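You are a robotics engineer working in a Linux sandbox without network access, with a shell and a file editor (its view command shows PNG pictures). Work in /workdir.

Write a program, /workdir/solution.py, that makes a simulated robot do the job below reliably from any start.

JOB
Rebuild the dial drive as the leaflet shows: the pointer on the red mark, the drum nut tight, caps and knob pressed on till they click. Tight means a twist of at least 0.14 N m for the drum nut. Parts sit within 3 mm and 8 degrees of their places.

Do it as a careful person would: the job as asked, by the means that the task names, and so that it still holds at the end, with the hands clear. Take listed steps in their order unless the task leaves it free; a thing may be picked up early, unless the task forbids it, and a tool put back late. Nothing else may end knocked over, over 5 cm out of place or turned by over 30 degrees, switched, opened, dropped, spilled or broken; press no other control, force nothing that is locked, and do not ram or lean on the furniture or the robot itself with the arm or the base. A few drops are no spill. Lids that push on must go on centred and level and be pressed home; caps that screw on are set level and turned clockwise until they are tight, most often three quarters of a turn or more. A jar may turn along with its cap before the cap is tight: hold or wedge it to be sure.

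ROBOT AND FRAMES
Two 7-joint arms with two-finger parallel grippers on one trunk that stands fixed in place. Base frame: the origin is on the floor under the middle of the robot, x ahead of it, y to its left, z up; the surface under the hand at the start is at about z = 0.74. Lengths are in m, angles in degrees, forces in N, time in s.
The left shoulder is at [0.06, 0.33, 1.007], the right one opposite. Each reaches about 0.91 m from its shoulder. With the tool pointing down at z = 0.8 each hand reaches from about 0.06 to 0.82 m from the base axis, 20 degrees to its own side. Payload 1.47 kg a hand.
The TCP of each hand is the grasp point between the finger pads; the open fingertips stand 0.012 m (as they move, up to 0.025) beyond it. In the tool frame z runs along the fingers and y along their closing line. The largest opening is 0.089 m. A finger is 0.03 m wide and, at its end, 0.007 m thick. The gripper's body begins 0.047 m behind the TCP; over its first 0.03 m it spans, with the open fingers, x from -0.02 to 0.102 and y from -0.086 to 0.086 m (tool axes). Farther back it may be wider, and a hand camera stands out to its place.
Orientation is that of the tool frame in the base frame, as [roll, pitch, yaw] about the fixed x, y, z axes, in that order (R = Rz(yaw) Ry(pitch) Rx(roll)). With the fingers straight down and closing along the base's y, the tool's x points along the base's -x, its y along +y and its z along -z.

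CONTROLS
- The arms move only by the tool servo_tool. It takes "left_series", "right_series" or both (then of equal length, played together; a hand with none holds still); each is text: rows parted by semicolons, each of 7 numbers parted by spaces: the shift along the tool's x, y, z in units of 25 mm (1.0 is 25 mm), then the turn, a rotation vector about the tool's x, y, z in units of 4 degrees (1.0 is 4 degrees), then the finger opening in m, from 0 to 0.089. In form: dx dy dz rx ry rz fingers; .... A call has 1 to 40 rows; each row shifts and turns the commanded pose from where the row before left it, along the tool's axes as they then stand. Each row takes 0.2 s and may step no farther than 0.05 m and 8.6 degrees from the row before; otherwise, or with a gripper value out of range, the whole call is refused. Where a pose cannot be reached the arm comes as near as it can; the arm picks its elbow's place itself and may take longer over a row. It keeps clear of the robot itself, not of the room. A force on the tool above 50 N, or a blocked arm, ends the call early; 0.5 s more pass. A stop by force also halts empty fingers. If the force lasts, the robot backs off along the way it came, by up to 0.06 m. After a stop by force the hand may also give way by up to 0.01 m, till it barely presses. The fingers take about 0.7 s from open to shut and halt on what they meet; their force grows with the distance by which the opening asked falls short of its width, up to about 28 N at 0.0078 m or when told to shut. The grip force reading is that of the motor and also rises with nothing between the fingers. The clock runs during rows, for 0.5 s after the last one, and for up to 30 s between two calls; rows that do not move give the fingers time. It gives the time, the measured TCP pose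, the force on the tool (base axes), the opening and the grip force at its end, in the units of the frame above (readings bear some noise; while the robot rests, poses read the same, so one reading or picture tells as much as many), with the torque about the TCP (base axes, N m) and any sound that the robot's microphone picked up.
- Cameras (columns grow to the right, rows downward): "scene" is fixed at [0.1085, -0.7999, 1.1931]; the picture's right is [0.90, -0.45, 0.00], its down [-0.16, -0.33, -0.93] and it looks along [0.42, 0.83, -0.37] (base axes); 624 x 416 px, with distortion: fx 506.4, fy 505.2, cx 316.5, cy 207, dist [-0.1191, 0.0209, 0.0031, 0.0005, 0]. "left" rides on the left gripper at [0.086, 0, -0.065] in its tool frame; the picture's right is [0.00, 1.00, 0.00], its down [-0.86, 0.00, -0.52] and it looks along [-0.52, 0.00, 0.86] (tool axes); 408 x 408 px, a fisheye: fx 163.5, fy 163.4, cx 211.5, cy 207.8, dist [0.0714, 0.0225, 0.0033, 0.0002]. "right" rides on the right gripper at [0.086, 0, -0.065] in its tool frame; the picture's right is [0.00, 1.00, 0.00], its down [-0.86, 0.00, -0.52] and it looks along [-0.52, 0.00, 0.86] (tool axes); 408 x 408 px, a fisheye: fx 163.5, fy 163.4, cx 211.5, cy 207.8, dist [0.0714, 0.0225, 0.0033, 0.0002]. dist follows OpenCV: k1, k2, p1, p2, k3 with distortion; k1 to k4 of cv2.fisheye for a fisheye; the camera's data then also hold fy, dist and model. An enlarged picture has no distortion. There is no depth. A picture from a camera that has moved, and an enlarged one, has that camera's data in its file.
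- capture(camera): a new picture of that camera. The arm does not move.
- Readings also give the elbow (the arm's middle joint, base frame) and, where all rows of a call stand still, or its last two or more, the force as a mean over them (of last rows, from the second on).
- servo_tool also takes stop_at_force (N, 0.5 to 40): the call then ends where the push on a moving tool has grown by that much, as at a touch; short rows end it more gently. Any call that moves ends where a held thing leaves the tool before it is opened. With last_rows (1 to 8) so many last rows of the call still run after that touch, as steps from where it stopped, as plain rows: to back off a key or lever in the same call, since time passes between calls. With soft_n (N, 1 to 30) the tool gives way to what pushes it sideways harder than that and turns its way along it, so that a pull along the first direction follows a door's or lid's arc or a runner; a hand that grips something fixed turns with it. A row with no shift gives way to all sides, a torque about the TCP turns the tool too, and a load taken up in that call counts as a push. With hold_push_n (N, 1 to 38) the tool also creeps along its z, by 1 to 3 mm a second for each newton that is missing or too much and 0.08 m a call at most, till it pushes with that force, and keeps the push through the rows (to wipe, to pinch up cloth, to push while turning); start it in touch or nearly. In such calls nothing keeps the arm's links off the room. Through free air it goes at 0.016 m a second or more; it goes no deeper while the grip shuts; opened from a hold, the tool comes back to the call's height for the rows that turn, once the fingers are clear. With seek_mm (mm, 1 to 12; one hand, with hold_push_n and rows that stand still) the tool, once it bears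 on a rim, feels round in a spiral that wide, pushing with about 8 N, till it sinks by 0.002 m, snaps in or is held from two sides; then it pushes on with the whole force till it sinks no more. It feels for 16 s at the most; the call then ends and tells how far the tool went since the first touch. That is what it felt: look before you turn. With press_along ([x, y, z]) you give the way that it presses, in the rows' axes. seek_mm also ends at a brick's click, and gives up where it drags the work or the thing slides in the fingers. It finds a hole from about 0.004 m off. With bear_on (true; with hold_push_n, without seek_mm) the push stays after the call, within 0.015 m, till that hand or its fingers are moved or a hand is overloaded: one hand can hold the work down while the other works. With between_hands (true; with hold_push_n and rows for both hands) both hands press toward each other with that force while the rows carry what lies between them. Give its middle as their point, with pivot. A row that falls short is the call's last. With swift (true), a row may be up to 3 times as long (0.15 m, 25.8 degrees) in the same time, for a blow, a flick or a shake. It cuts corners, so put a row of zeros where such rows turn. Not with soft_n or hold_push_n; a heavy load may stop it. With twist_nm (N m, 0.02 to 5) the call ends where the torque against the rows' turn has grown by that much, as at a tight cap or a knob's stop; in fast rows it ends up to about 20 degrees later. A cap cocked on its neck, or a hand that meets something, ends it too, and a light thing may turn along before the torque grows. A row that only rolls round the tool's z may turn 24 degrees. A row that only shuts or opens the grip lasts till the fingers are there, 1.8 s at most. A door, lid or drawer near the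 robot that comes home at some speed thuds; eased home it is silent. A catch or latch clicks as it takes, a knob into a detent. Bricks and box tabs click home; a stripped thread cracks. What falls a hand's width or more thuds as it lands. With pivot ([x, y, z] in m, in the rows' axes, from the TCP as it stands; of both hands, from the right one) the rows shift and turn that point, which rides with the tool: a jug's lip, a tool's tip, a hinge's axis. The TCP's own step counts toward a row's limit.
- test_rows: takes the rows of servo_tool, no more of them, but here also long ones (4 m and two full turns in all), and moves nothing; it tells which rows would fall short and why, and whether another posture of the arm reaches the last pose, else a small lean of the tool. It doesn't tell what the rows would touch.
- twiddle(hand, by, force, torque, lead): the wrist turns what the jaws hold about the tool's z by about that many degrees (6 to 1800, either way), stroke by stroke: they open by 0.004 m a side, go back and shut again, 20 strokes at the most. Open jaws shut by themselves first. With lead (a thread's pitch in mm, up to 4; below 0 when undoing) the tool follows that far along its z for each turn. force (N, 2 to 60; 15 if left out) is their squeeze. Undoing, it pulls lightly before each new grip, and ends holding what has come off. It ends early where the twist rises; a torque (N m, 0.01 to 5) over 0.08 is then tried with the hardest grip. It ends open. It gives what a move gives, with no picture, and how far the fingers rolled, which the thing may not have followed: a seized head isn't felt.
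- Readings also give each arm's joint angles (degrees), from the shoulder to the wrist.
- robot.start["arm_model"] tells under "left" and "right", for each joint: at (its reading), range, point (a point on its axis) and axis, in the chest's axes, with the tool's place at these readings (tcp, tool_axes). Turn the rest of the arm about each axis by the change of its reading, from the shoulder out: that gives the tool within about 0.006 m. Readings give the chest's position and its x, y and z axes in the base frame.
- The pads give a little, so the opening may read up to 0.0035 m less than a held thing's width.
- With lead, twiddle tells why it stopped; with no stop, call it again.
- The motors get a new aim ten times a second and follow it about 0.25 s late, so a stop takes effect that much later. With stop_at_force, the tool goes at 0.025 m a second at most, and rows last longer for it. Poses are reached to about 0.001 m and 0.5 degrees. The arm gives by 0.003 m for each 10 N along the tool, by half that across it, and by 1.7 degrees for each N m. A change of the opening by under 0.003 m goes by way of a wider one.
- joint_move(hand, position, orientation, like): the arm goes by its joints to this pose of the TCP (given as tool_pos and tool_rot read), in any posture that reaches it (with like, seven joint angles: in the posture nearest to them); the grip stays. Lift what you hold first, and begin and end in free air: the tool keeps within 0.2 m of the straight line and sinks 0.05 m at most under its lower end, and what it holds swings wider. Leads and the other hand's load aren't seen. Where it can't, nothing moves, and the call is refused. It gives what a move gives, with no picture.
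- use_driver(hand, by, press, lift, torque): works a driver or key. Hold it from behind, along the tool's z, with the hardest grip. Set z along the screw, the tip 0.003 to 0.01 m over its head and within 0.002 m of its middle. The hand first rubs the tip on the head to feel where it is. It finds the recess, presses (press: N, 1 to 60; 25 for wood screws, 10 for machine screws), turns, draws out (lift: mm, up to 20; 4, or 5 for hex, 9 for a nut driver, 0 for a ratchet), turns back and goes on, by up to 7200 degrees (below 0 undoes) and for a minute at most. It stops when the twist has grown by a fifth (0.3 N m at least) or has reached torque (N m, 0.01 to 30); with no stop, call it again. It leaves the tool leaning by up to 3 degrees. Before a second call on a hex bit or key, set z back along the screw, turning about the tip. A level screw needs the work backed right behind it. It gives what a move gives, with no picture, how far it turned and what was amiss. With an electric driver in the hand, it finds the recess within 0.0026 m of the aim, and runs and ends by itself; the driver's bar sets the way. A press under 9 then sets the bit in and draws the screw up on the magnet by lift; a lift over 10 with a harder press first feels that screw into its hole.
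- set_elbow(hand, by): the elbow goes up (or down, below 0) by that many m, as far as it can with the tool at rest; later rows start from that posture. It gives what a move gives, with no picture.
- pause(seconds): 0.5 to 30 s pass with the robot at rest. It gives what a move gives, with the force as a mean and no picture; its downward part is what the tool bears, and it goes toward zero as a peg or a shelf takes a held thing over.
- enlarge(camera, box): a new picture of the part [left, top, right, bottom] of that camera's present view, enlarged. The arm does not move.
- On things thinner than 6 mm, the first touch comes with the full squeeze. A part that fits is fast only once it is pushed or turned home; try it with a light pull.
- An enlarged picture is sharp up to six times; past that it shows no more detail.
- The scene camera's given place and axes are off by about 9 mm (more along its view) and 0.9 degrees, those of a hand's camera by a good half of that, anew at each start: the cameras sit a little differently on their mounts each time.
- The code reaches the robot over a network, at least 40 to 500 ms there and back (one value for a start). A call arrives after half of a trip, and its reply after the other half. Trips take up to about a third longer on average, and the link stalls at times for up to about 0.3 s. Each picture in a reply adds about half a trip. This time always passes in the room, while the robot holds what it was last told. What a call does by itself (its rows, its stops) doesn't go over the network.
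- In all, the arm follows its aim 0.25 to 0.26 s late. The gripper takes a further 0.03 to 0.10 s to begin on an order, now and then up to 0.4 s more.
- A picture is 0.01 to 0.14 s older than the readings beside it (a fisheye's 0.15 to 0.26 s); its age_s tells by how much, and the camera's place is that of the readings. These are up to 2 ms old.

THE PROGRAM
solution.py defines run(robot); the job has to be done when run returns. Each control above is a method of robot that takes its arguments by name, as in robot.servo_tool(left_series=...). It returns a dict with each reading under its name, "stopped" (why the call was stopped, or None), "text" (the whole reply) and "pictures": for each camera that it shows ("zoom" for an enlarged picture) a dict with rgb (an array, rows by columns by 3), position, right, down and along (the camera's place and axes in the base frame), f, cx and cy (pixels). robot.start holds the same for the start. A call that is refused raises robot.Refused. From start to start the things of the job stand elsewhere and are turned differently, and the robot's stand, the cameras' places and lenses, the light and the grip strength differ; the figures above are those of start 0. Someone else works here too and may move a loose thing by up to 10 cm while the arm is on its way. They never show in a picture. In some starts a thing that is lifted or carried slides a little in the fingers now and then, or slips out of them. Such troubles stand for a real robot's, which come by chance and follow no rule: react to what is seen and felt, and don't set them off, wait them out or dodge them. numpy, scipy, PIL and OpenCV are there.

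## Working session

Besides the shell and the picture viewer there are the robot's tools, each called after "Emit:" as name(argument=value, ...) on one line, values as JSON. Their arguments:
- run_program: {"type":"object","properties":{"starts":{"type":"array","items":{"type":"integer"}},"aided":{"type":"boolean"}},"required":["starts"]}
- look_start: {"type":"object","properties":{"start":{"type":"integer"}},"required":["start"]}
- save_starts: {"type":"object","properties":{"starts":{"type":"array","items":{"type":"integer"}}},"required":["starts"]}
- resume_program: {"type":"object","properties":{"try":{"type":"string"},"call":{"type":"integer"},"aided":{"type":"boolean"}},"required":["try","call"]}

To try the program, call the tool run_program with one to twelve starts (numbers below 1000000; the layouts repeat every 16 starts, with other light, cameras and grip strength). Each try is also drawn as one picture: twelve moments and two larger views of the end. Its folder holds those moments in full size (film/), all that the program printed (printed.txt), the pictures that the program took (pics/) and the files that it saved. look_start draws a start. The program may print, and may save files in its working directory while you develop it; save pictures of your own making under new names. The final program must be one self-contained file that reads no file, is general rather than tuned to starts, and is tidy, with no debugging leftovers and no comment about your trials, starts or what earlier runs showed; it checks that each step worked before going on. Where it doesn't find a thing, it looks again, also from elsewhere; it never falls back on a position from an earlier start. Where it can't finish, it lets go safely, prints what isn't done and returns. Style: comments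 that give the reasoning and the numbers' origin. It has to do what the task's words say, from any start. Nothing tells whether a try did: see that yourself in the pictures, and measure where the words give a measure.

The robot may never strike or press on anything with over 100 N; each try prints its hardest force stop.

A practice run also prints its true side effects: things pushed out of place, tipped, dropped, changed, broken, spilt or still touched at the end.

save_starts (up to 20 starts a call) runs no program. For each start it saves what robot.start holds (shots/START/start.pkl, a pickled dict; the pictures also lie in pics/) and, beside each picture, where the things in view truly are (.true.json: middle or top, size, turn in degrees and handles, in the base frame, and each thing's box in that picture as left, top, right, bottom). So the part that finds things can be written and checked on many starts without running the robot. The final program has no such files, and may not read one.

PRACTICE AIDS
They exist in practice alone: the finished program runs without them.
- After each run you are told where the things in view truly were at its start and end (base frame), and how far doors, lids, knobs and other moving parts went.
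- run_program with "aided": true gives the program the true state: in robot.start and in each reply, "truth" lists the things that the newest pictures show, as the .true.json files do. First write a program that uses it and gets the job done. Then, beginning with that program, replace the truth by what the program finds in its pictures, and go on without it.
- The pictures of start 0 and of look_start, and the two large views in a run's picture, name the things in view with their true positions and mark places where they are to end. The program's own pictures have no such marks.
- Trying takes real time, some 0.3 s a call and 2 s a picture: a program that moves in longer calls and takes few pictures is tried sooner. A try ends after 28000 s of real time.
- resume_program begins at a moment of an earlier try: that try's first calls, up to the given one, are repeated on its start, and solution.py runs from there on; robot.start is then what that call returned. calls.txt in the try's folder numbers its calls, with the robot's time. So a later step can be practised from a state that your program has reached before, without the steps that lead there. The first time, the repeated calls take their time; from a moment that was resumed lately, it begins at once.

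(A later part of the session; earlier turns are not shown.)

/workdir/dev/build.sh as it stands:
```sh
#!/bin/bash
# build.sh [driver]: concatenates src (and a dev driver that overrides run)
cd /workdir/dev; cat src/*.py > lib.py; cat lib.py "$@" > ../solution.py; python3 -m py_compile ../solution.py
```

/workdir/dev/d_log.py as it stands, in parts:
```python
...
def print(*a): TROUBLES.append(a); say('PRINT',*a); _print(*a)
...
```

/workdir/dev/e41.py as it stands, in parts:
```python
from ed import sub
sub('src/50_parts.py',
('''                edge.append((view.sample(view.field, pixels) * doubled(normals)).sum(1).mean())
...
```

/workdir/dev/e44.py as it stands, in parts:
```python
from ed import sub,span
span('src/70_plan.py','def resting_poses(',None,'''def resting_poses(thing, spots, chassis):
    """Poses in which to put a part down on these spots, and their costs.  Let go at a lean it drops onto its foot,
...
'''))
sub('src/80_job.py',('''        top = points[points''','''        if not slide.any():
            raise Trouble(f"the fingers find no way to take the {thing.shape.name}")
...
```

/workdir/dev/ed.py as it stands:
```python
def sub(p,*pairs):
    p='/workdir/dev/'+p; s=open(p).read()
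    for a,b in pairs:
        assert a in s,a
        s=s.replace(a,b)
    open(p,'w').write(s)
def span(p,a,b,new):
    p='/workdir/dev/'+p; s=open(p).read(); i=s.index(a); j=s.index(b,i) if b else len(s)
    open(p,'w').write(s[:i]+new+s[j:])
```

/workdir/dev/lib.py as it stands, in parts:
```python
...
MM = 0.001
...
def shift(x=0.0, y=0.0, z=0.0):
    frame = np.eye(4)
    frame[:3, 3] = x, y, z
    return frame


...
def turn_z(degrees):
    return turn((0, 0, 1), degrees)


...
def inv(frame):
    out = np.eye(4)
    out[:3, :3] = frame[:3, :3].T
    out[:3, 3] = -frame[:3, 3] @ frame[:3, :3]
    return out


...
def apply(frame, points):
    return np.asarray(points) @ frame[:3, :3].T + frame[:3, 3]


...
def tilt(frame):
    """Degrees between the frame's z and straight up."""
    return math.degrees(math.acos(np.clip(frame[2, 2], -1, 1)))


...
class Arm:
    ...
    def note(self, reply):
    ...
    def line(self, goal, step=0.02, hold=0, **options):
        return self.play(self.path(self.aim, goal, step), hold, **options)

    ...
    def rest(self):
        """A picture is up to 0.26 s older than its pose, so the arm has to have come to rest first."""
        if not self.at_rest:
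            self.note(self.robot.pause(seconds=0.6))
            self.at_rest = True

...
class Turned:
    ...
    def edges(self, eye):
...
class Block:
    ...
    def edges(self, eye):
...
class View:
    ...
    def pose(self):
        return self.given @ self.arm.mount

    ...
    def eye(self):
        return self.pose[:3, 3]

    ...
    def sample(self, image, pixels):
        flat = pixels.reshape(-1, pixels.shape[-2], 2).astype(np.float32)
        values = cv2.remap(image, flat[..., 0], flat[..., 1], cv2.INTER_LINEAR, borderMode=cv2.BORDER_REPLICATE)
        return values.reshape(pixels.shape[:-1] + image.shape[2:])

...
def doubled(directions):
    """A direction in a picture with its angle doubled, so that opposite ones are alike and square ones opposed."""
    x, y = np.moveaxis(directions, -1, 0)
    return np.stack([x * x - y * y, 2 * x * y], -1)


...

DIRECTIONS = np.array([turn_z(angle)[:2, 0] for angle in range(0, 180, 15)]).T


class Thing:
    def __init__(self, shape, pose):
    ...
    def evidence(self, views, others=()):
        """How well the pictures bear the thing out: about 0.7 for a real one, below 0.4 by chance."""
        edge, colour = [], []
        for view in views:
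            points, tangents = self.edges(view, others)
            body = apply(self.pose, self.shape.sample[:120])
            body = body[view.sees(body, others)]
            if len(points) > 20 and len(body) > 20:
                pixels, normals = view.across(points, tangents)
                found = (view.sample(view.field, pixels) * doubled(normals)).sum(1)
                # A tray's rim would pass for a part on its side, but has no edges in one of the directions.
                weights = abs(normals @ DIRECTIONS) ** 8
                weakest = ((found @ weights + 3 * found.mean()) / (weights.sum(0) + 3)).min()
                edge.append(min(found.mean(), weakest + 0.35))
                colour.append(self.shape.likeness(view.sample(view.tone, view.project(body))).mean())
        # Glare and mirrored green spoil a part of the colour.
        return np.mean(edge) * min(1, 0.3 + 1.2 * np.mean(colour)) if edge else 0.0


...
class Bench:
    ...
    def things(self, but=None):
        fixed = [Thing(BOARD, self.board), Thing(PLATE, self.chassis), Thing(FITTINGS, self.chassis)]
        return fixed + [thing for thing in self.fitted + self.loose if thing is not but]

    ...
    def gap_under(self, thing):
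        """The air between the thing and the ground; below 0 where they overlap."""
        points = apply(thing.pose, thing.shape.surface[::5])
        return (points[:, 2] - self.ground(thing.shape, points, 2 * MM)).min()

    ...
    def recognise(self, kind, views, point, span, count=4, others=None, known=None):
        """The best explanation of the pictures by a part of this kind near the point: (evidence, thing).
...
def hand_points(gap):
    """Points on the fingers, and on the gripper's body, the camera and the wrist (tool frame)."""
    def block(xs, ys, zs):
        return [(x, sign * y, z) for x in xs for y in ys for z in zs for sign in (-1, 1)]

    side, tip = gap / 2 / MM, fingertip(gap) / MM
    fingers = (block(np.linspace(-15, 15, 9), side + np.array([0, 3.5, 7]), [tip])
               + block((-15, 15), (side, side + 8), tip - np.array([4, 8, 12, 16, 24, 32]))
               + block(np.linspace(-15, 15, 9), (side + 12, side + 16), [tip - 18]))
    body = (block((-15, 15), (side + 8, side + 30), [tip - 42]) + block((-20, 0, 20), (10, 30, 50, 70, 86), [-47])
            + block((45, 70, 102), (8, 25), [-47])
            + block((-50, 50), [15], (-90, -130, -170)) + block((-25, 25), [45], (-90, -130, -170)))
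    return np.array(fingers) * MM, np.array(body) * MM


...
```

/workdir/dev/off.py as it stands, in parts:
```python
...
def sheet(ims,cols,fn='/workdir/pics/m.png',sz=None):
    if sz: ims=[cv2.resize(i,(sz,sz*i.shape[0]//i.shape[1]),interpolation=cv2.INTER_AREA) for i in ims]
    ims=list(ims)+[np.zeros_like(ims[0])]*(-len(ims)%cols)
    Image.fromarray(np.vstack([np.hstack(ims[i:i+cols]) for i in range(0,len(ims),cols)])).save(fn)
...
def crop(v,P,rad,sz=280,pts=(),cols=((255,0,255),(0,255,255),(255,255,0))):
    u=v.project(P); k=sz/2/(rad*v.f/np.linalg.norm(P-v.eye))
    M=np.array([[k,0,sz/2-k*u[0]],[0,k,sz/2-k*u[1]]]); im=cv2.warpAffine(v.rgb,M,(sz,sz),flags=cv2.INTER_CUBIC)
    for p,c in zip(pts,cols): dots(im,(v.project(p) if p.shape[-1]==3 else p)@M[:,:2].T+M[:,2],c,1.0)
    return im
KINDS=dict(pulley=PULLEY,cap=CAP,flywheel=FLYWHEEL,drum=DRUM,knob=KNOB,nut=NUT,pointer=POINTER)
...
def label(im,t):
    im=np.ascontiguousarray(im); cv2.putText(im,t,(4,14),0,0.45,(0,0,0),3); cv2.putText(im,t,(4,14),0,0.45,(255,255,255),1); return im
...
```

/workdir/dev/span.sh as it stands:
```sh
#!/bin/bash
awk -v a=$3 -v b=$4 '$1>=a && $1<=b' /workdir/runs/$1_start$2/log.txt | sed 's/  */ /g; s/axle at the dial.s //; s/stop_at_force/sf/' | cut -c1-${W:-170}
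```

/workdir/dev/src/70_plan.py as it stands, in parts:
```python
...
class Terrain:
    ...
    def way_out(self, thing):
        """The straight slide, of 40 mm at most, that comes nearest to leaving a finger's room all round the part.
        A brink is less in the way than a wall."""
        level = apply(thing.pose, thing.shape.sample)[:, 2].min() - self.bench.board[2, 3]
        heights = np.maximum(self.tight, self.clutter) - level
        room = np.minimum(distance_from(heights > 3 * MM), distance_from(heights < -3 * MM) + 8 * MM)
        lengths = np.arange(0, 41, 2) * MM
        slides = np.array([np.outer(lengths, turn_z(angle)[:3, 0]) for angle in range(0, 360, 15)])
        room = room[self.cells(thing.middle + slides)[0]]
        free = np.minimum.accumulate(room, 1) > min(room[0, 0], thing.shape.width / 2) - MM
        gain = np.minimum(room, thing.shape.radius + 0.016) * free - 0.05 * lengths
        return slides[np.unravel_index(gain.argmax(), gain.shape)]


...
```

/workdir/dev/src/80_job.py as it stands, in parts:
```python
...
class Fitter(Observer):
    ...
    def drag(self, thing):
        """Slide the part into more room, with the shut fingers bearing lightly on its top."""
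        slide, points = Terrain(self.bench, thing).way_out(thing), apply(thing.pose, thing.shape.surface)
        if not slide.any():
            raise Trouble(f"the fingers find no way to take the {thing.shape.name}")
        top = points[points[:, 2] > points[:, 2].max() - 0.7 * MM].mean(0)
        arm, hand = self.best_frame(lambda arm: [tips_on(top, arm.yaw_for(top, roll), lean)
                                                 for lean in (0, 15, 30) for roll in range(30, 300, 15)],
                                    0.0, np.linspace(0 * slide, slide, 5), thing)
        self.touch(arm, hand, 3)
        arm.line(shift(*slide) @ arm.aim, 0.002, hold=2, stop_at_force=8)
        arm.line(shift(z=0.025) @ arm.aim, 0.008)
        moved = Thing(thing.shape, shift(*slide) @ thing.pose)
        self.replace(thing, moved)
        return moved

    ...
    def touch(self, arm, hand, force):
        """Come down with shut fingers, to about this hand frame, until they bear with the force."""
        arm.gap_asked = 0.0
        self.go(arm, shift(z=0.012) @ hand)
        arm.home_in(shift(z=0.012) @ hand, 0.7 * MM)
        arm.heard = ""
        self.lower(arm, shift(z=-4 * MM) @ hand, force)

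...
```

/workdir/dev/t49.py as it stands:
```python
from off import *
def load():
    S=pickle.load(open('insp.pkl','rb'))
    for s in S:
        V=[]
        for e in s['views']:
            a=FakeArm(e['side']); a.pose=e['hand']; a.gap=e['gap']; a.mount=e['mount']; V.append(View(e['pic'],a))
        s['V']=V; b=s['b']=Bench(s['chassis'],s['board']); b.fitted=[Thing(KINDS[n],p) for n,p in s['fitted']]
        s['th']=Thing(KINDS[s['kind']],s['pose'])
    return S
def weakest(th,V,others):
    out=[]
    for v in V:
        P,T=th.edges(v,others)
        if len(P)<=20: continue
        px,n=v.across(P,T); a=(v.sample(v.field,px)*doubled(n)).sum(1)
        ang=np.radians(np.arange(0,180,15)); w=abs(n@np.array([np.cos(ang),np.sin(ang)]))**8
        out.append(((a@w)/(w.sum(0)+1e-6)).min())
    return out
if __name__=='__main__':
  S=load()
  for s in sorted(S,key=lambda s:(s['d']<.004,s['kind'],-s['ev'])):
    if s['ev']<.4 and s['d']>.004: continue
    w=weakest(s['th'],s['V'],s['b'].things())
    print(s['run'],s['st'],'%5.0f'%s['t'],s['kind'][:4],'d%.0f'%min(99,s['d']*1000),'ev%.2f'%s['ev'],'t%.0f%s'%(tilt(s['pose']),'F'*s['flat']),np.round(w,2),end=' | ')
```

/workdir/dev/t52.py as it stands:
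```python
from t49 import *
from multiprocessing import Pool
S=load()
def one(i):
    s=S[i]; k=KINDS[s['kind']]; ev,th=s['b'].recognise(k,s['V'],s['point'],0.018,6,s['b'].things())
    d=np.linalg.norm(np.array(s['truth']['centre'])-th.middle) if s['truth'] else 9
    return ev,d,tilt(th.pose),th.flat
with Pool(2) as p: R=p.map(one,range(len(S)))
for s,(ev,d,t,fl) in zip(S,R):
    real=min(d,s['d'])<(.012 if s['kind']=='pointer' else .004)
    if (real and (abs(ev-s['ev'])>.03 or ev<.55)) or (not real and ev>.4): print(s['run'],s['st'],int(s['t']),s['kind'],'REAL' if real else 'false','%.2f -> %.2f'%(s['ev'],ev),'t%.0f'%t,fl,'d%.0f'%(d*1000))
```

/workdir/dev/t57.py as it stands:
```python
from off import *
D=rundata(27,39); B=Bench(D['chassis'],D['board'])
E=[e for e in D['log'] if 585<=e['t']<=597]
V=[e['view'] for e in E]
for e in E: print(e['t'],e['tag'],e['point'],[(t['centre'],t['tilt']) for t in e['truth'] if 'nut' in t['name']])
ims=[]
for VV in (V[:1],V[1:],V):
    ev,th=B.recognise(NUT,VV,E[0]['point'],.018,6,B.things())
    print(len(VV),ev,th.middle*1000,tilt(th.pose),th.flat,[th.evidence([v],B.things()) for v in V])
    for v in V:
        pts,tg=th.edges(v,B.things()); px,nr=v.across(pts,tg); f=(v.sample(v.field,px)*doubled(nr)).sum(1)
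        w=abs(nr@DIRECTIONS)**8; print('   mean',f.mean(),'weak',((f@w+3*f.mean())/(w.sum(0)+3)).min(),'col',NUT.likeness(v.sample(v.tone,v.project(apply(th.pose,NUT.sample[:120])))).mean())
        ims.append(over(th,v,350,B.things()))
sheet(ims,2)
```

```bash
cd /workdir/dev; python3 t52.py > o0.txt; python3 - <<'E'
from ed import *
sub('src/50_parts.py',
("""DIRECTIONS = np.array([turn_z(angle)[:2, 0] for angle in range(0, 180, 15)]).T
""","""DIRECTIONS = np.array([turn_z(angle)[:2, 0] for angle in range(0, 180, 15)]).T
# What is left of the cameras' errors makes two pictures disagree, by up to 0.4 mm each.
SLACK = np.array([(0, 0)] + [0.4 * MM * turn_z(angle)[:2, 0] for angle in range(0, 360, 60)])
"""),
("""                found = (view.sample(view.field, pixels) * doubled(normals)).sum(1)
""","""                slack = SLACK * (len(views) > 1) * view.f / np.linalg.norm(view.eye - self.middle)
                found = max((view.sample(view.field, pixels + slack[:, None]) * doubled(normals)).sum(-1), key=np.sum)
"""))
E
cat src/*.py > lib.py; python3 t57.py | grep -v mean; python3 t52.py > o1.txt; cat o0.txt; echo; cat o1.txt
```

```text
590.1 inspect [0.39 0.08 0.76] [([0.389, 0.073, 0.762], 90)]
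595.8 inspect [0.39 0.08 0.76] [([0.389, 0.073, 0.762], 90)]
1 0.24063320970391727 [389.03  67.96 763.63] 53.65663634003467 False [np.float64(0.306274407687079), np.float64(0.05516300862379699)]
1 0.7203809832781718 [388.69  73.25 761.78] 89.99999999972327 True [np.float64(0.12319618841607827), np.float64(0.7203809832781718)]
2 0.5995171942644073 [388.77  73.04 761.93] 89.99999998008337 True [np.float64(0.41614426693031664), np.float64(0.5112615997899304)]
25 38 1709 cap REAL 0.60 -> 0.36 t114 False d1
25 38 2019 cap REAL 0.61 -> 0.38 t115 False d1
25 38 2064 cap REAL 0.55 -> 0.55 t90 True d1
25 38 2105 cap REAL 0.64 -> 0.36 t21 False d0
25 38 2960 flywheel false 0.44 -> 0.44 t90 True d254
25 38 3518 knob false 0.41 -> 0.41 t95 False d236
25 38 3563 knob false 0.57 -> 0.57 t86 False d329
25 38 3603 knob false 0.48 -> 0.48 t96 False d343
25 38 3637 knob false 0.49 -> 0.49 t90 True d326
25 38 3746 knob false 0.52 -> 0.46 t90 True d277
25 38 3791 knob false 0.59 -> 0.59 t87 False d269
25 38 3950 knob false 0.46 -> 0.46 t90 True d235
25 44 815 pulley REAL 0.32 -> 0.32 t61 False d2
25 44 1150 cap REAL 0.25 -> 0.73 t0 True d1
25 44 1856 cap REAL 0.30 -> 0.81 t0 True d1
25 45 2540 knob REAL 0.54 -> 0.54 t90 True d0

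19 37 426 pointer REAL 0.67 -> 0.73 t26 False d10
25 38 1709 cap REAL 0.60 -> 0.36 t114 False d1
25 38 2019 cap REAL 0.61 -> 0.39 t115 False d3
25 38 2064 cap REAL 0.55 -> 0.59 t90 True d1
25 38 2105 cap REAL 0.64 -> 0.37 t21 False d0
25 38 2960 flywheel false 0.44 -> 0.46 t90 True d254
25 38 3518 knob false 0.41 -> 0.43 t95 False d236
25 38 3563 knob false 0.57 -> 0.57 t86 False d329
25 38 3603 knob false 0.48 -> 0.55 t96 False d343
25 38 3637 knob false 0.49 -> 0.52 t90 True d326
25 38 3746 knob false 0.52 -> 0.46 t90 True d277
25 38 3791 knob false 0.59 -> 0.59 t87 False d269
25 38 3950 knob false 0.46 -> 0.46 t90 True d235
25 44 154 flywheel REAL 0.70 -> 0.75 t15 False d1
25 44 815 pulley REAL 0.32 -> 0.33 t61 False d2
25 44 862 pulley REAL 0.58 -> 0.67 t90 True d0
25 44 1150 cap REAL 0.25 -> 0.75 t0 True d1
25 44 1559 flywheel REAL 0.66 -> 0.73 t15 False d1
25 44 1590 pointer REAL 0.70 -> 0.76 t0 True d9
25 44 1856 cap REAL 0.30 -> 0.81 t0 True d1
25 44 2058 flywheel REAL 0.64 -> 0.74 t14 False d1
25 44 2484 flywheel REAL 0.71 -> 0.75 t14 False d1
25 44 2520 cap REAL 0.61 -> 0.68 t90 True d1
25 44 2950 cap REAL 0.63 -> 0.67 t90 True d1
25 44 3232 cap REAL 0.58 -> 0.67 t90 True d1
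25 44 3549 cap REAL 0.59 -> 0.67 t90 True d1
25 44 3591 cap REAL 0.64 -> 0.69 t90 True d1
25 44 3637 cap REAL 0.62 -> 0.68 t90 True d1
25 44 3849 cap REAL 0.59 -> 0.67 t90 True d1
25 44 3965 cap REAL 0.61 -> 0.68 t90 True d1
25 44 4014 cap REAL 0.61 -> 0.65 t90 True d1
25 45 169 pointer REAL 0.77 -> 0.80 t90 True d9
25 45 349 pointer REAL 0.76 -> 0.80 t90 True d9
25 45 2540 knob REAL 0.54 -> 0.65 t90 True d0
25 45 2848 nut REAL 0.64 -> 0.71 t180 True d1
25 45 2955 nut REAL 0.59 -> 0.64 t180 True d0
25 45 3064 nut REAL 0.61 -> 0.68 t180 True d1
```

```bash
cd /workdir/dev; cat > t58.py <<'E'
from t49 import *
S=load(); ims=[]
for s in S:
    if (s['st'],int(s['t'])) in((38,1709),(38,2019),(38,2105),(44,815)):
        k=KINDS[s['kind']]; b=s['b']
        print(s['t'],s['truth']['centre'],s['truth']['tilt'],s['point'],tilt(s['pose']),s['th'].evidence(s['V'],b.things()),[round(s['th'].evidence([v],b.things()),2) for v in s['V']])
        ev,th=b.recognise(k,s['V'],s['point'],.018,6,b.things(),s['th']); print('   with known',ev,tilt(th.pose),b.gap_under(th),apply(inv(b.chassis),th.middle))
        for v in (s['V']*2)[:2]: ims.append(label(crop(v,s['th'].middle,.03,300,[s['th'].edges(v,b.things())[0]]),str(int(s['t']))))
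sheet(ims,4)
E
python3 t58.py
```

```text
1709.0 [0.528, -0.008, 0.777] 87 [ 0.53 -0.01  0.78] 83.86054274545569 0.6795236270787304 [np.float64(0.59), np.float64(0.72)]
   with known 0.6090492995978408 90.00000000047845 6.661338147750939e-15 [-0.    0.01  0.01]
2019.5 [0.528, -0.008, 0.777] 87 [ 0.53 -0.01  0.78] 84.41473736041411 0.7080145668939977 [np.float64(0.62), np.float64(0.71)]
   with known 0.6334671175175781 84.28289625490004 -9.645329489882393e-06 [-0.    0.01  0.01]
2105.3 [0.528, -0.008, 0.777] 87 [ 0.53 -0.01  0.78] 84.25799545998642 0.6966087766776433 [np.float64(0.68), np.float64(0.71)]
   with known 0.632503954483222 85.06090073887005 -0.000345176598677277 [-0.    0.01  0.01]
815.7 [0.628, 0.149, 0.763] 90 [0.63 0.15 0.76] 60.5124277835145 0.3863573052237539 [np.float64(0.45), np.float64(0.32)]
   with known 0.3265311074807996 60.661938464410824 -0.0018834993294032376 [ 0.15  0.09 -0.01]
```

View /workdir/pics/m.png

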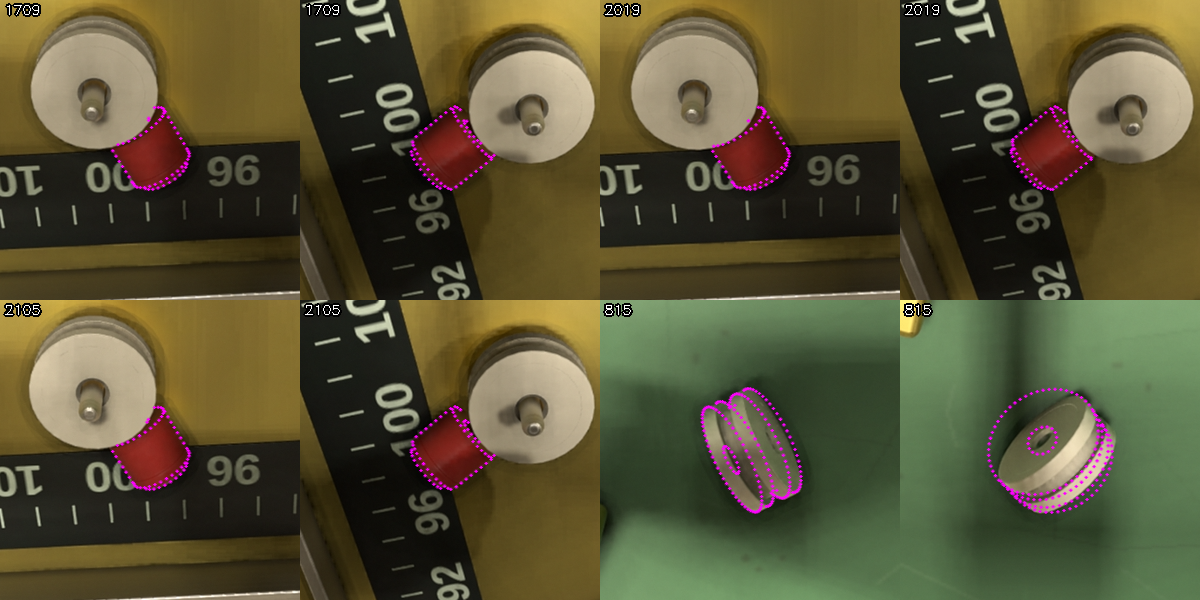

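```bash
cd /workdir/dev; python3 - <<'E'
from ed import *
sub('src/80_job.py',
("""        self.touch(arm, hand, 3)
        arm.line(shift(*slide) @ arm.aim, 0.002, hold=2, stop_at_force=8)
        arm.line(shift(z=0.025) @ arm.aim, 0.008)
        moved = Thing(thing.shape, shift(*slide) @ thing.pose)
""","""        self.touch(arm, hand, 3)
        arm.line(shift(z=-MM) @ arm.aim, hold=2)  # after a stop the hand barely presses; this makes it 3 N
        arm.line(shift(*slide) @ arm.aim, 0.002, hold=2, stop_at_force=8)
        arm.line(shift(z=0.025) @ arm.aim, 0.008)
        moved = Thing(thing.shape, shift(*slide / 2) @ thing.pose)  # one that rolls goes half as far as the fingers
"""))
sub('src/70_plan.py',("of 40 mm at most","of 30 mm at most"),("np.arange(0, 41, 2)","np.arange(0, 31, 2)"))
E
W=220 ./span.sh 027 38 520 780; sed -n 228,242p ../runs/027_start38/calls.txt | cut -c1-400
```

```text
 520.6 grasp Plan 18.2l w13 a90 h5 r121 x-2 <cap [539.6 19.9 777.8] t90F> -> None 
 520.6 pick <cap [544.9 18.3 777.7] t90F> [ 558.7 -123.2 786.7] -> (l False) 
 526.4 check_load l -> moved [ 0.1 -1. -0.9] pitch 0.3
 530.1 #222 l {'sf': 3} z780.8 F [-0.6, 0.3, 0.6] gap 0.0127 STOP 
 530.1 lower l [374.5 46.1 779.7] -> 0.001091 
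 532.7 set_down l -> None 
 536.1 recognise 1 (0.721 <cap [374.7 44.7 757.3] t90F>)
 541.9 recognise 2 (0.7024 <cap [374.5 44.7 757.6] t90F>)
 541.9 recognise 2 (0.03471 <pulley [378.5 46.7 756.2] t0F>)
 541.9 recognise 2 (0.7024 <cap [374.5 44.7 757.6] t90F>)
 541.9 recognise 2 (0.01161 <pointer [371.9 64.5 778.7] t90F>)
 541.9 recognise 2 (0.01328 <flywheel [357.1 64.8 775.4] t90F>)
 541.9 recognise 2 (0.008538 <drum [361.6 51.7 780.5] t90F>)
 541.9 recognise 2 (0.01027 <knob [373. 51. 767.2] t90F>)
 541.9 recognise 2 (0.05048 <nut [370.4 43.4 758.2] t180F>)
 541.9 inspect <cap [375.1 45.1 757.3] t90> -> <cap [374.5 44.7 757.6] t90F> 
 541.9 plan <cap [374.5 44.7 757.6] t90F> [ 558.7 -123.2 786.7] -> (Plan 7.8l w13 a40 h50 r30 x-13 True) 
 569.1 recognise 3 (0.6417 <cap [374.6 44.7 757.6] t90F>)
 579.8 #238 l {'sf': 6} z784.7 F [0.2, 0.1, -0.5] gap 0.0216 STOP 
 582.6 grasp RAISED Trouble('a finger met something beside the cap')
 582.6 pick RAISED Trouble('a finger met something beside the cap')
 582.6 PRINT a finger met something beside the cap
 585.3 free_hands -> None 
 672.8 recognise 1 (0.7279 <cap [374.8 44.9 757.8] t90F>)
 678.9 recognise 2 (0.7096 <cap [374.7 44.9 757.5] t90F>)
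 678.9 recognise 2 (0.02619 <pulley [369.1 49. 756.2] t0F>)
 678.9 recognise 2 (0.7096 <cap [374.7 44.9 757.5] t90F>)
 678.9 recognise 2 (0.02063 <pointer [353.5 58. 778.7] t90F>)
 678.9 recognise 2 (0.009818 <flywheel [360.3 59.8 758.7] t0F>)
 678.9 recognise 2 (0.00397 <drum [385.4 48.2 780.5] t90F>)
 678.9 recognise 2 (0.01175 <knob [366.2 32.2 767.2] t90F>)
 678.9 recognise 2 (0.03997 <nut [373.2 48.9 758.2] t180F>)
 678.9 inspect <cap [373.9 44.4 757.8] t90F> -> <cap [374.7 44.9 757.5] t90F> 
 678.9 survey -> None board [482.8 -9. 751.7] <knob [616.4 -22.2 761.7] t0F> <flywheel [ 559.6 -190.6 758.7] t0F> <nut [ 388.1 -134.3 758.2] t0F> <drum [ 383.5 -226.5 761.7] t0F> <pulley [414. -31.5 756.2] t0F> <pointer 
 678.9 plan <cap [374.7 44.9 757.5] t90F> [ 558.7 -123.2 786.7] -> (Plan 11.8r w13 a40 h50 r25 x-13 True) 
 702.2 recognise 3 (0.6826 <cap [374.8 44.9 757.5] t90F>)
 711.6 #293 r {'sf': 6} z783.4 F [-1.1, 0.1, 0.8] gap 0.0222 STOP 
 714.1 grasp RAISED Trouble('a finger met something beside the cap')
 714.1 pick RAISED Trouble('a finger met something beside the cap')
 714.1 PRINT a finger met something beside the cap
 716.8 free_hands -> None 
228 540.6 s servo_tool
229 541.9 s pause
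230 542.0 s enlarge
231 567.8 s servo_tool
232 569.1 s pause
233 569.2 s enlarge
234 574.5 s servo_tool
235 576.0 s servo_tool
236 577.0 s servo_tool
237 578.1 s servo_tool
238 579.8 s servo_tool
239 581.1 s servo_tool
240 582.6 s servo_tool
241 583.9 s servo_tool
242 585.3 s servo_tool
```

```bash
cd /workdir/dev; cat src/*.py > lib.py; cat > d_raw.py <<'E'

def run(robot):
    np.set_printoptions(precision=2,suppress=True,linewidth=200)
    class A(Arm):
        def __init__(s,r,side):
            s.robot,s.side=r,side; s.sign=1; s.mount=np.eye(4); s.gap_asked=.022; s.load=None; s.heard=''; s.note(r.start); s.aim=s.pose
    a=A(robot,'left'); print(a.pose, a.gap, a.joints)
    r=robot.capture(camera='left'); print([(t['name'],t['centre'],t['tilt']) for t in r['truth'] if 'cap' in t['name']])
    for k in range(16):
        a.line(shift(z=-1*MM)@a.aim,hold=2); a.rest()
        low=apply(a.pose,hand_points(.022)[0])[:,2].min()
        print((a.aim[:3,3]*1000),(a.pose[:3,3]*1000),'low %.1f'%(low*1000),a.force,a.reply['left_torque'],a.gap)
        if np.linalg.norm(a.force)>7: break
    robot.capture(camera='left'); robot.enlarge(camera='left',box=[150,170,270,290]); r=robot.capture(camera='scene')
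    p=r['pictures']['scene']; d=a.pose[:3,3]-p['position']; u=int(p['cx']+p['f']*(d@p['right'])/(d@p['along'])); v=int(p['cy']+p['f']*(d@p['down'])/(d@p['along']))
    robot.enlarge(camera='scene',box=[u-75,v-60,u+75,v+40])
    a.line(shift(z=.03)@a.aim)
E
./build.sh d_raw.py
```

```text
(no output)
```

Emit:
resume_program(try="027_start38", call=237, aided=true)

```text
start 38: the program ran to its end; ended at 618 s after 38 calls; force stops 0; side effects: none; picture: runs/028_start38/film.png
truly, at the start (base frame, m): dial drive chassis middle [0.52, -0.009, 0.781], turned -92.0 degrees; nylon pulley middle [0.414, -0.031, 0.755], turned -104.0 degrees; nylon pulley middle [0.319, -0.078, 0.755], turned -136.0 degrees; nylon pulley middle [0.617, 0.255, 0.755], turned -141.0 degrees; cord drum middle [0.384, -0.226, 0.761], turned -101.0 degrees; zinc flywheel middle [0.56, -0.191, 0.758], turned 174.0 degrees; orange pointer middle [0.323, 0.005, 0.759], turned -164.0 degrees; red axle cap middle [0.354, 0.197, 0.757], turned 162.0 degrees; red axle cap middle [0.641, 0.103, 0.757], turned 118.0 degrees; red axle cap middle [0.503, 0.229, 0.757], turned 107.0 degrees; drum nut middle [0.388, -0.134, 0.757], turned 94.0 degrees; black drive knob middle [0.617, -0.022, 0.761], turned -105.0 degrees; blue t-shirt middle [0.523, 0.438, 0.788]; wash basket middle [0.5, 0.43, 0.765], turned 180.0 degrees; green job board middle [0.484, -0.008, 0.745], turned -92.0 degrees; yellow duster middle [0.784, 0.393, 0.758]
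truly, at the end (base frame, m): dial drive chassis middle [0.52, -0.009, 0.781], turned -92.0 degrees; nylon pulley middle [0.414, -0.031, 0.755], turned -104.0 degrees; nylon pulley middle [0.319, -0.078, 0.755], turned -136.0 degrees; nylon pulley middle [0.617, 0.255, 0.755], turned -141.0 degrees; cord drum middle [0.384, -0.226, 0.761], turned -101.0 degrees; zinc flywheel middle [0.56, -0.191, 0.758], turned 174.0 degrees; orange pointer middle [0.323, 0.005, 0.759], turned -164.0 degrees; red axle cap middle [0.354, 0.197, 0.757], turned 162.0 degrees; red axle cap middle [0.641, 0.103, 0.757], turned 118.0 degrees; red axle cap middle [0.371, 0.045, 0.757], turned 101.0 degrees; drum nut middle [0.388, -0.134, 0.757], turned 94.0 degrees; black drive knob middle [0.617, -0.022, 0.761], turned -105.0 degrees; green job board middle [0.484, -0.008, 0.745], turned -92.0 degrees; screening can middle [0.47, -0.69, 0.796], turned -90.0 degrees; folded blue t-shirt middle [0.484, -0.464, 0.769], turned -89.0 degrees; screening can middle [0.47, -0.76, 0.796], turned -90.0 degrees
[[-0.63 -0.13 -0.76  0.39]
 [-0.12  0.99 -0.07  0.05]
 [ 0.77  0.05 -0.64  0.8 ]
 [ 0.    0.    0.    1.  ]] 0.0215 [29.6, 40.0, -2.7, 95.1, 25.9, 90.5, -155.1]
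[('red axle cap', [0.354, 0.197, 0.757], 0), ('red axle cap', [0.641, 0.103, 0.757], 0), ('red axle cap', [0.371, 0.045, 0.757], 87)]
[385.   45.9 796.1] [385.2  45.8 796.3] low 767.8 [0.3 1.  0.1] [-0.01, 0.02, -0.01] 0.0215
[385.   45.9 795.1] [385.1  45.7 795.3] low 766.8 [ 0.3 -1.2 -0.1] [0.01, -0.03, 0.01] 0.0215
[385.   45.9 794.1] [384.3  45.1 793.7] low 765.2 [ 0.5 -0.6  0. ] [-0.03, 0.03, 0.07] 0.0215
[385.   45.9 793.1] [384.   45.  792.9] low 764.4 [0.  0.6 1.3] [0.05, 0.02, -0.03] 0.0215
[385.   45.9 792.1] [384.2  45.1 791.7] low 763.2 [0.4 0.2 0. ] [-0.01, 0.02, -0.01] 0.0215
[385.   45.9 791.1] [385.5  44.7 790.5] low 762.0 [ 0.5 -0.1  0.6] [0.0, 0.0, -0.01] 0.0215
[385.   45.9 790.1] [385.6  44.6 789.7] low 761.2 [ 0.5 -0.2  0.1] [0.02, 0.01, 0.01] 0.0215
[385.   45.9 789.1] [385.5  44.8 788.7] low 760.2 [-0.1 -0.2  0.4] [0.02, 0.02, -0.01] 0.0215
[385.   45.9 788.1] [385.4  44.7 787.6] low 759.1 [-0.1 -0.4 -0.4] [0.06, -0.01, -0.01] 0.0215
[385.   45.9 787.1] [384.7  45.4 786.6] low 758.1 [-0.4 -0.1  0. ] [0.0, 0.01, -0.02] 0.0215
[385.   45.9 786.1] [384.9  45.5 785.2] low 756.7 [-0.5  0.3  0.3] [0.01, -0.04, 0.02] 0.0215
[385.   45.9 785.1] [385.   45.7 784.6] low 756.0 [-1.1  0.4  1.3] [0.01, -0.2, -0.01] 0.0215
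[385.   45.9 784.1] [385.   45.3 784.1] low 755.5 [-1.4 -0.5  2.6] [0.01, -0.33, 0.02] 0.0215
[385.   45.9 783.1] [385.1  45.2 783.8] low 755.2 [-1.8  0.4  2.9] [0.02, -0.44, 0.09] 0.0215
[385.   45.9 782.1] [385.4  45.  783. ] low 754.3 [-3.   1.   3.4] [0.03, -0.56, 0.15] 0.0215
[385.   45.9 781.1] [385.5  44.8 782.6] low 753.9 [-2.3  0.   5.7] [0.0, -0.77, 0.21] 0.0215
```

```bash
cd /workdir/runs/028_start38; ls . pics film | head -50
```

```text
.:
calls.txt
film
film.png
pics
printed.txt
solution.py

film:
00_0s.png
01_30s.png
02_59s.png
03_83s.png
04_108s.png
05_163s.png
06_206s.png
07_259s.png
08_340s.png
09_424s.png
10_532s.png
11_618s.png

pics:
279_left.json
279_left.png
313_left.json
313_left.png
314_zoom.json
314_zoom.png
315_scene.json
315_scene.png
316_zoom.json
316_zoom.png
```

```bash
cd /workdir/dev; cat > t59.py <<'E'
from off import *
d='/workdir/runs/028_start38/pics/'
a=Image.open(d+'315_scene.png').convert('RGB'); b=Image.open(d+'316_zoom.png').convert('RGB'); print(a.size,b.size)
W=Image.new('RGB',(1248,416*2)); W.paste(a.crop((200,60,512,268)).resize((1248,832),Image.BICUBIC),(0,0)); W.paste(b,(0,0)) if 0 else None; W.save('/workdir/pics/m.png')
E
python3 t59.py
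```

```text
(624, 416) (624, 414)
```

View /workdir/pics/m.png

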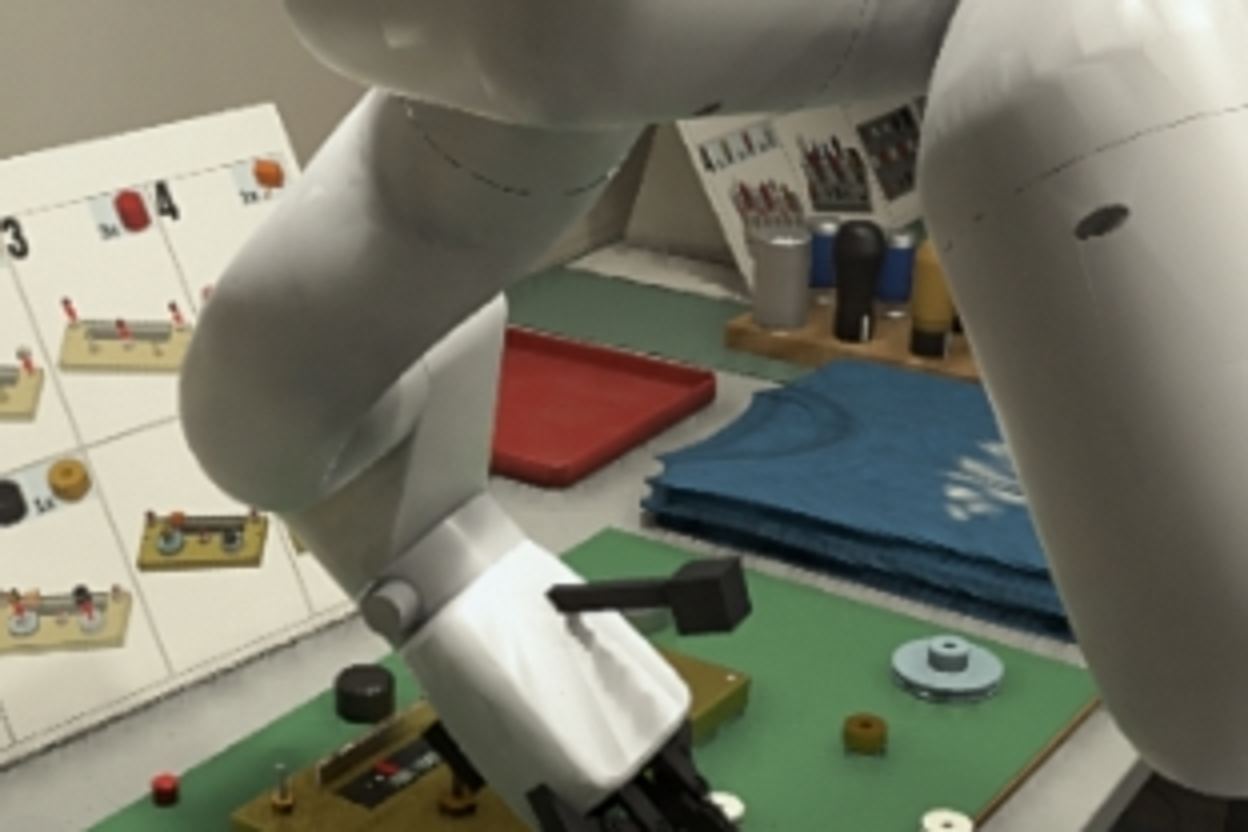

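```bash
cd /workdir/dev; python3 - <<'E'
from ed import *
span('src/70_plan.py',"    body = (block((-15, 15), (side + 8, side + 30)","    return np.array(fingers)",
'''    # The side away from the camera is the one that a lean brings down, so no post must fit between its points.
    back = range(-85, -186, -20)
    body = (block((-15, 15), (side + 8, side + 30), [tip - 42]) + block((-20, 0, 20), (10, 30, 50, 70, 86), [-47])
            + block([-20], (10, 30, 50, 70, 86), [-66]) + block([-55], (10, 30), back) + block([-30], [50], back)
            + block((45, 70, 102), (8, 25), [-47]) + block([50], [15], back[::2]) + block([25], [45], back[::2]))
''')
E
cat src/*.py > lib.py; cat t54.py; cat t55.py; W=200 ./span.sh 027 39 1370 1420; W=200 ./span.sh 027 39 1585 1620
```

```text
from t38 import *
from t50 import lying
from multiprocessing import Pool
def takeable(T,F,th):
    best=np.inf; starts=spun(th.shape,th.pose)
    for (w,frames,costs),arm in itertools.product(grips(th.shape),F.arms):
        if costs[0]>best: break
        best=min(best,(best_poses(T,arm,starts,0.,w,frames)[0]+costs).min())
        if best<12: break
    return best
def one(a):
    st,n,leans=a; D,F=setup(24,st,skip=tuple(KINDS)); steps=steps_of_leaflet(F.bench.chassis); b=F.bench
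    for s in steps[:n]: b.fitted.append(Thing(s[0],F.seat(s)))
    kind=steps[n][0]; R=np.random.default_rng(n); T=Terrain(b); res=collections.defaultdict(list); bad=[]
    for lean,axis in leans:
        while len(res[lean,axis])<14:
            p=R.uniform((-.15,-.08),(.15,.08)); spot=apply(b.chassis,np.r_[p,0]); spot[2]=b.ground(kind,spot)
            th=lying(kind,spot,R.uniform(0,360),lean,axis)
            if th.overlap(b.things()[1:])>0 or b.gap_under(th)<-.0005: continue
            c=takeable(T,F,th); res[lean,axis].append(c)
            if c==np.inf: bad.append((lean,(p*1000).round().tolist()))
    return kind.name,{k[0]:(int(np.isinf(v).sum()),int((np.array(v)>8).sum())) for k,v in res.items()},bad
Y=(0,1,0);X=(1,0,0)
J=[(44,2,[(0,Y)]),(44,5,[(0,Y),(90,Y),(180,Y)]),(44,6,[(0,Y),(90,Y),(180,Y),(-90,X)]),(44,7,[(0,Y)]),(44,8,[(0,Y)]),(44,9,[(0,Y),(90,Y),(180,Y)]),(44,10,[(0,Y),(90,Y),(180,Y)])]
with Pool(2) as p:
    for r in p.imap(one,J): print(r,flush=True)
from t38 import *
from t50 import lying,show
from multiprocessing import Pool
def one(a):
    kind,lean,axis,yaw=a; kind=KINDS[kind]
    D,F=setup(24,44,skip=tuple(KINDS)); T=Terrain(F.bench)
    spots=T.free_spots(kind.radius+8*MM,F.arms,4); th=lying(kind,spots[0],yaw,lean,axis); P,C=resting_poses(th,spots,F.bench.chassis)
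    t=time.time(); p=plan_move(T,[(a,0) for a in F.arms],th,P,C)
    return f"{kind.name} {lean} {axis} yaw{yaw} n{len(P)} "+show(T,p,P,C)+' %.0fs'%(time.time()-t)
Y=(0,1,0);X=(1,0,0)
J=[('pointer',l,a,y) for l,a in((116,X),(180,X),(-90,X),(90,Y)) for y in(0,90,180,270)]+[('cap',90,Y,y) for y in(0,90)]+[(k,180,Y,0) for k in('cap','nut','knob','drum')]+[('nut',46,Y,0),('drum',148,Y,0),('drum',148,Y,90),('drum',148,Y,180),('drum',90,Y,0),('pulley',90,Y,0),('flywheel',90,Y,0),('flywheel',90,Y,90),('knob',90,Y,90)]
with Pool(2) as p:
    for r in p.imap(one,J): print(r,flush=True)
1379.4 recognise 3 (0.6417 <cap [450.2 -58.2 757.1] t90F>)
1388.2 #501 r {'sf': 6} z787.1 F [0.9, -0.4, 0.0] gap 0.0223 STOP 
1390.6 grasp RAISED Trouble('a finger met something beside the cap')
1390.6 pick RAISED Trouble('a finger met something beside the cap')
1390.6 PRINT a finger met something beside the cap
1393.4 free_hands -> None 
1586.6 recognise 3 (0.7261 <cap [450.2 -57.8 757.4] t90F>)
1603.9 grasp RAISED Trouble('the fingers closed to 7.6 mm on the cap')
1603.9 pick RAISED Trouble('the fingers closed to 7.6 mm on the cap')
1603.9 PRINT the fingers closed to 7.6 mm on the cap
1606.6 free_hands -> None 
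1610.9 TRAVEL [447.2 -48.7 840.8] [ 309.6 -388.4 942.8] h0.811 got [ 317. -390.8 932.8] ang 2.6 post [[0.38, 139.347, 46.839], [0.28, 47.24, 84.914]] [65.6, 12.9, -28.2, 131.0, 1.6, 32.9, -48.6] [35.2
```

```bash
cd /workdir/dev; time timeout 550 python3 t55.py
```

```text
pointer 116 (1, 0, 0) yaw0 n1728 7.0r w26 take56 put36 lean24 x1 4s
pointer 116 (1, 0, 0) yaw90 n1728 8.7r w26 take36 put46 lean34 x5 4s
pointer 116 (1, 0, 0) yaw180 n1728 7.2l w26 take56 put36 lean24 x1 2s
pointer 116 (1, 0, 0) yaw270 n1728 7.8l w26 take36 put56 lean24 x-1 2s
pointer 180 (1, 0, 0) yaw0 n1728 19.6r w26 take20 put50 lean110 x-5 1s
pointer 180 (1, 0, 0) yaw90 n1728 19.3r w26 take10 put60 lean110 x-7 1s
pointer 180 (1, 0, 0) yaw180 n1728 19.8l w26 take10 put60 lean110 x-7 1s
pointer 180 (1, 0, 0) yaw270 n1728 19.8r w26 take20 put50 lean110 x-5 1s
pointer -90 (1, 0, 0) yaw0 n1728 5.9l w26 take60 put18 lean12 x-6 1s
pointer -90 (1, 0, 0) yaw90 n1728 6.6r w26 take20 put58 lean12 x-5 2s
pointer -90 (1, 0, 0) yaw180 n1728 5.9r w26 take60 put18 lean12 x-6 1s
pointer -90 (1, 0, 0) yaw270 n1728 7.1r w26 take20 put58 lean12 x-5 2s
pointer 90 (0, 1, 0) yaw0 n1728 5.8r w16 take20 put58 lean12 x-5 1s
pointer 90 (0, 1, 0) yaw90 n1728 4.4l w16 take60 put18 lean12 x-3 0s
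pointer 90 (0, 1, 0) yaw180 n1728 5.3r w16 take20 put58 lean12 x-5 1s
pointer 90 (0, 1, 0) yaw270 n1728 5.0r w16 take60 put18 lean12 x-3 1s
cap 90 (0, 1, 0) yaw0 n864 9.1l w13 take0 put56 lean34 x-8 2s
cap 90 (0, 1, 0) yaw90 n864 7.8l w13 take60 put6 lean24 x-12 2s
cap 180 (0, 1, 0) yaw0 n864 20.4r w13 take10 put60 lean110 x-9 2s
nut 180 (0, 1, 0) yaw0 n864 20.7l w22 take10 put60 lean110 x-4 2s
knob 180 (0, 1, 0) yaw0 n1008 18.8l w32 take20 put50 lean110 x-1 3s
drum 180 (0, 1, 0) yaw0 n1152 18.2r w58 take20 put50 lean110 x1 3s
nut 46 (0, 1, 0) yaw0 n864 1.8r w22 take36 put10 lean0 x-4 1s
drum 148 (0, 1, 0) yaw0 n1152 12.3l w58 take28 put60 lean60 x2 3s
drum 148 (0, 1, 0) yaw90 n1152 10.6l w58 take58 put42 lean48 x-2 2s
drum 148 (0, 1, 0) yaw180 n1152 11.3r w58 take39 put62 lean48 x2 2s
drum 90 (0, 1, 0) yaw0 n1152 5.1l w58 take30 put48 lean12 x-5 2s
pulley 90 (0, 1, 0) yaw0 n1152 5.9r w23 take20 put58 lean12 x-7 3s
flywheel 90 (0, 1, 0) yaw0 n1152 4.5l w48 take40 put38 lean12 x-7 2s
flywheel 90 (0, 1, 0) yaw90 n1152 4.1l w48 take60 put18 lean12 x4 2s
knob 90 (0, 1, 0) yaw90 n1008 4.6l w32 take60 put18 lean12 x-3 2s
real	0m42.072s
user	1m19.370s
sys	0m3.079s
```

```bash
cd /workdir/dev; awk 'length>120{print FILENAME": "FNR": "$0}' src/*.py; python3 -m pyflakes lib.py 2>&1 | head; python3 - <<'E'
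import re,collections,ast
s=open('/workdir/dev/lib.py').read(); t=ast.parse(s)
c=collections.Counter(re.findall(r'[A-Za-z_]\w*',re.sub(r'#.*','',s)))
names=set()
for n in ast.walk(t):
    if isinstance(n,(ast.FunctionDef,ast.ClassDef)): names.add(n.name)
    if isinstance(n,ast.Name) and isinstance(n.ctx,ast.Store): names.add(n.id)
print([n for n in names if c[n]<2])
st=collections.Counter(n.attr for n in ast.walk(t) if isinstance(n,ast.Attribute) and isinstance(n.ctx,ast.Store))
ld=collections.Counter(n.attr for n in ast.walk(t) if isinstance(n,ast.Attribute) and isinstance(n.ctx,ast.Load))
print([a for a in st if not ld[a]])
for f in ast.walk(t):
    if isinstance(f,ast.FunctionDef):
        L={n.id for n in ast.walk(f) if isinstance(n,ast.Name) and isinstance(n.ctx,ast.Load)}
        S={n.id for n in ast.walk(f) if isinstance(n,ast.Name) and isinstance(n.ctx,ast.Store)}|{a.arg for a in f.args.args}
        u=S-L-{'_','self'}
        if u: print(f.name,u)
E
```

```text
src/70_plan.py: 43:                                   np.clip(np.minimum(5 * (beside - 0.015), 0.035 + 0.7 * beside), 0, 0.15)) - BOARD_THICK
src/70_plan.py: 135:         patch = np.array([(x, 0, z) for x in np.arange(-half, half + 0.1) for z in np.arange(low + 0.25, high, 0.5)]) * MM
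src/80_job.py: 212:             arm.load = Thing(kind, inv(arm.pose) @ shift(*closing * ((expected.middle - seen.middle) @ closing)) @ seen.pose)
src/80_job.py: 222:         freedom, stay, slides = (freedom[:3], (firm, firm, 0), [0]) if kind.round else (freedom, (1, firm, 0, 0), (0, -4, 4))
python3.13: No module named pyflakes
['run']
['collar']
```

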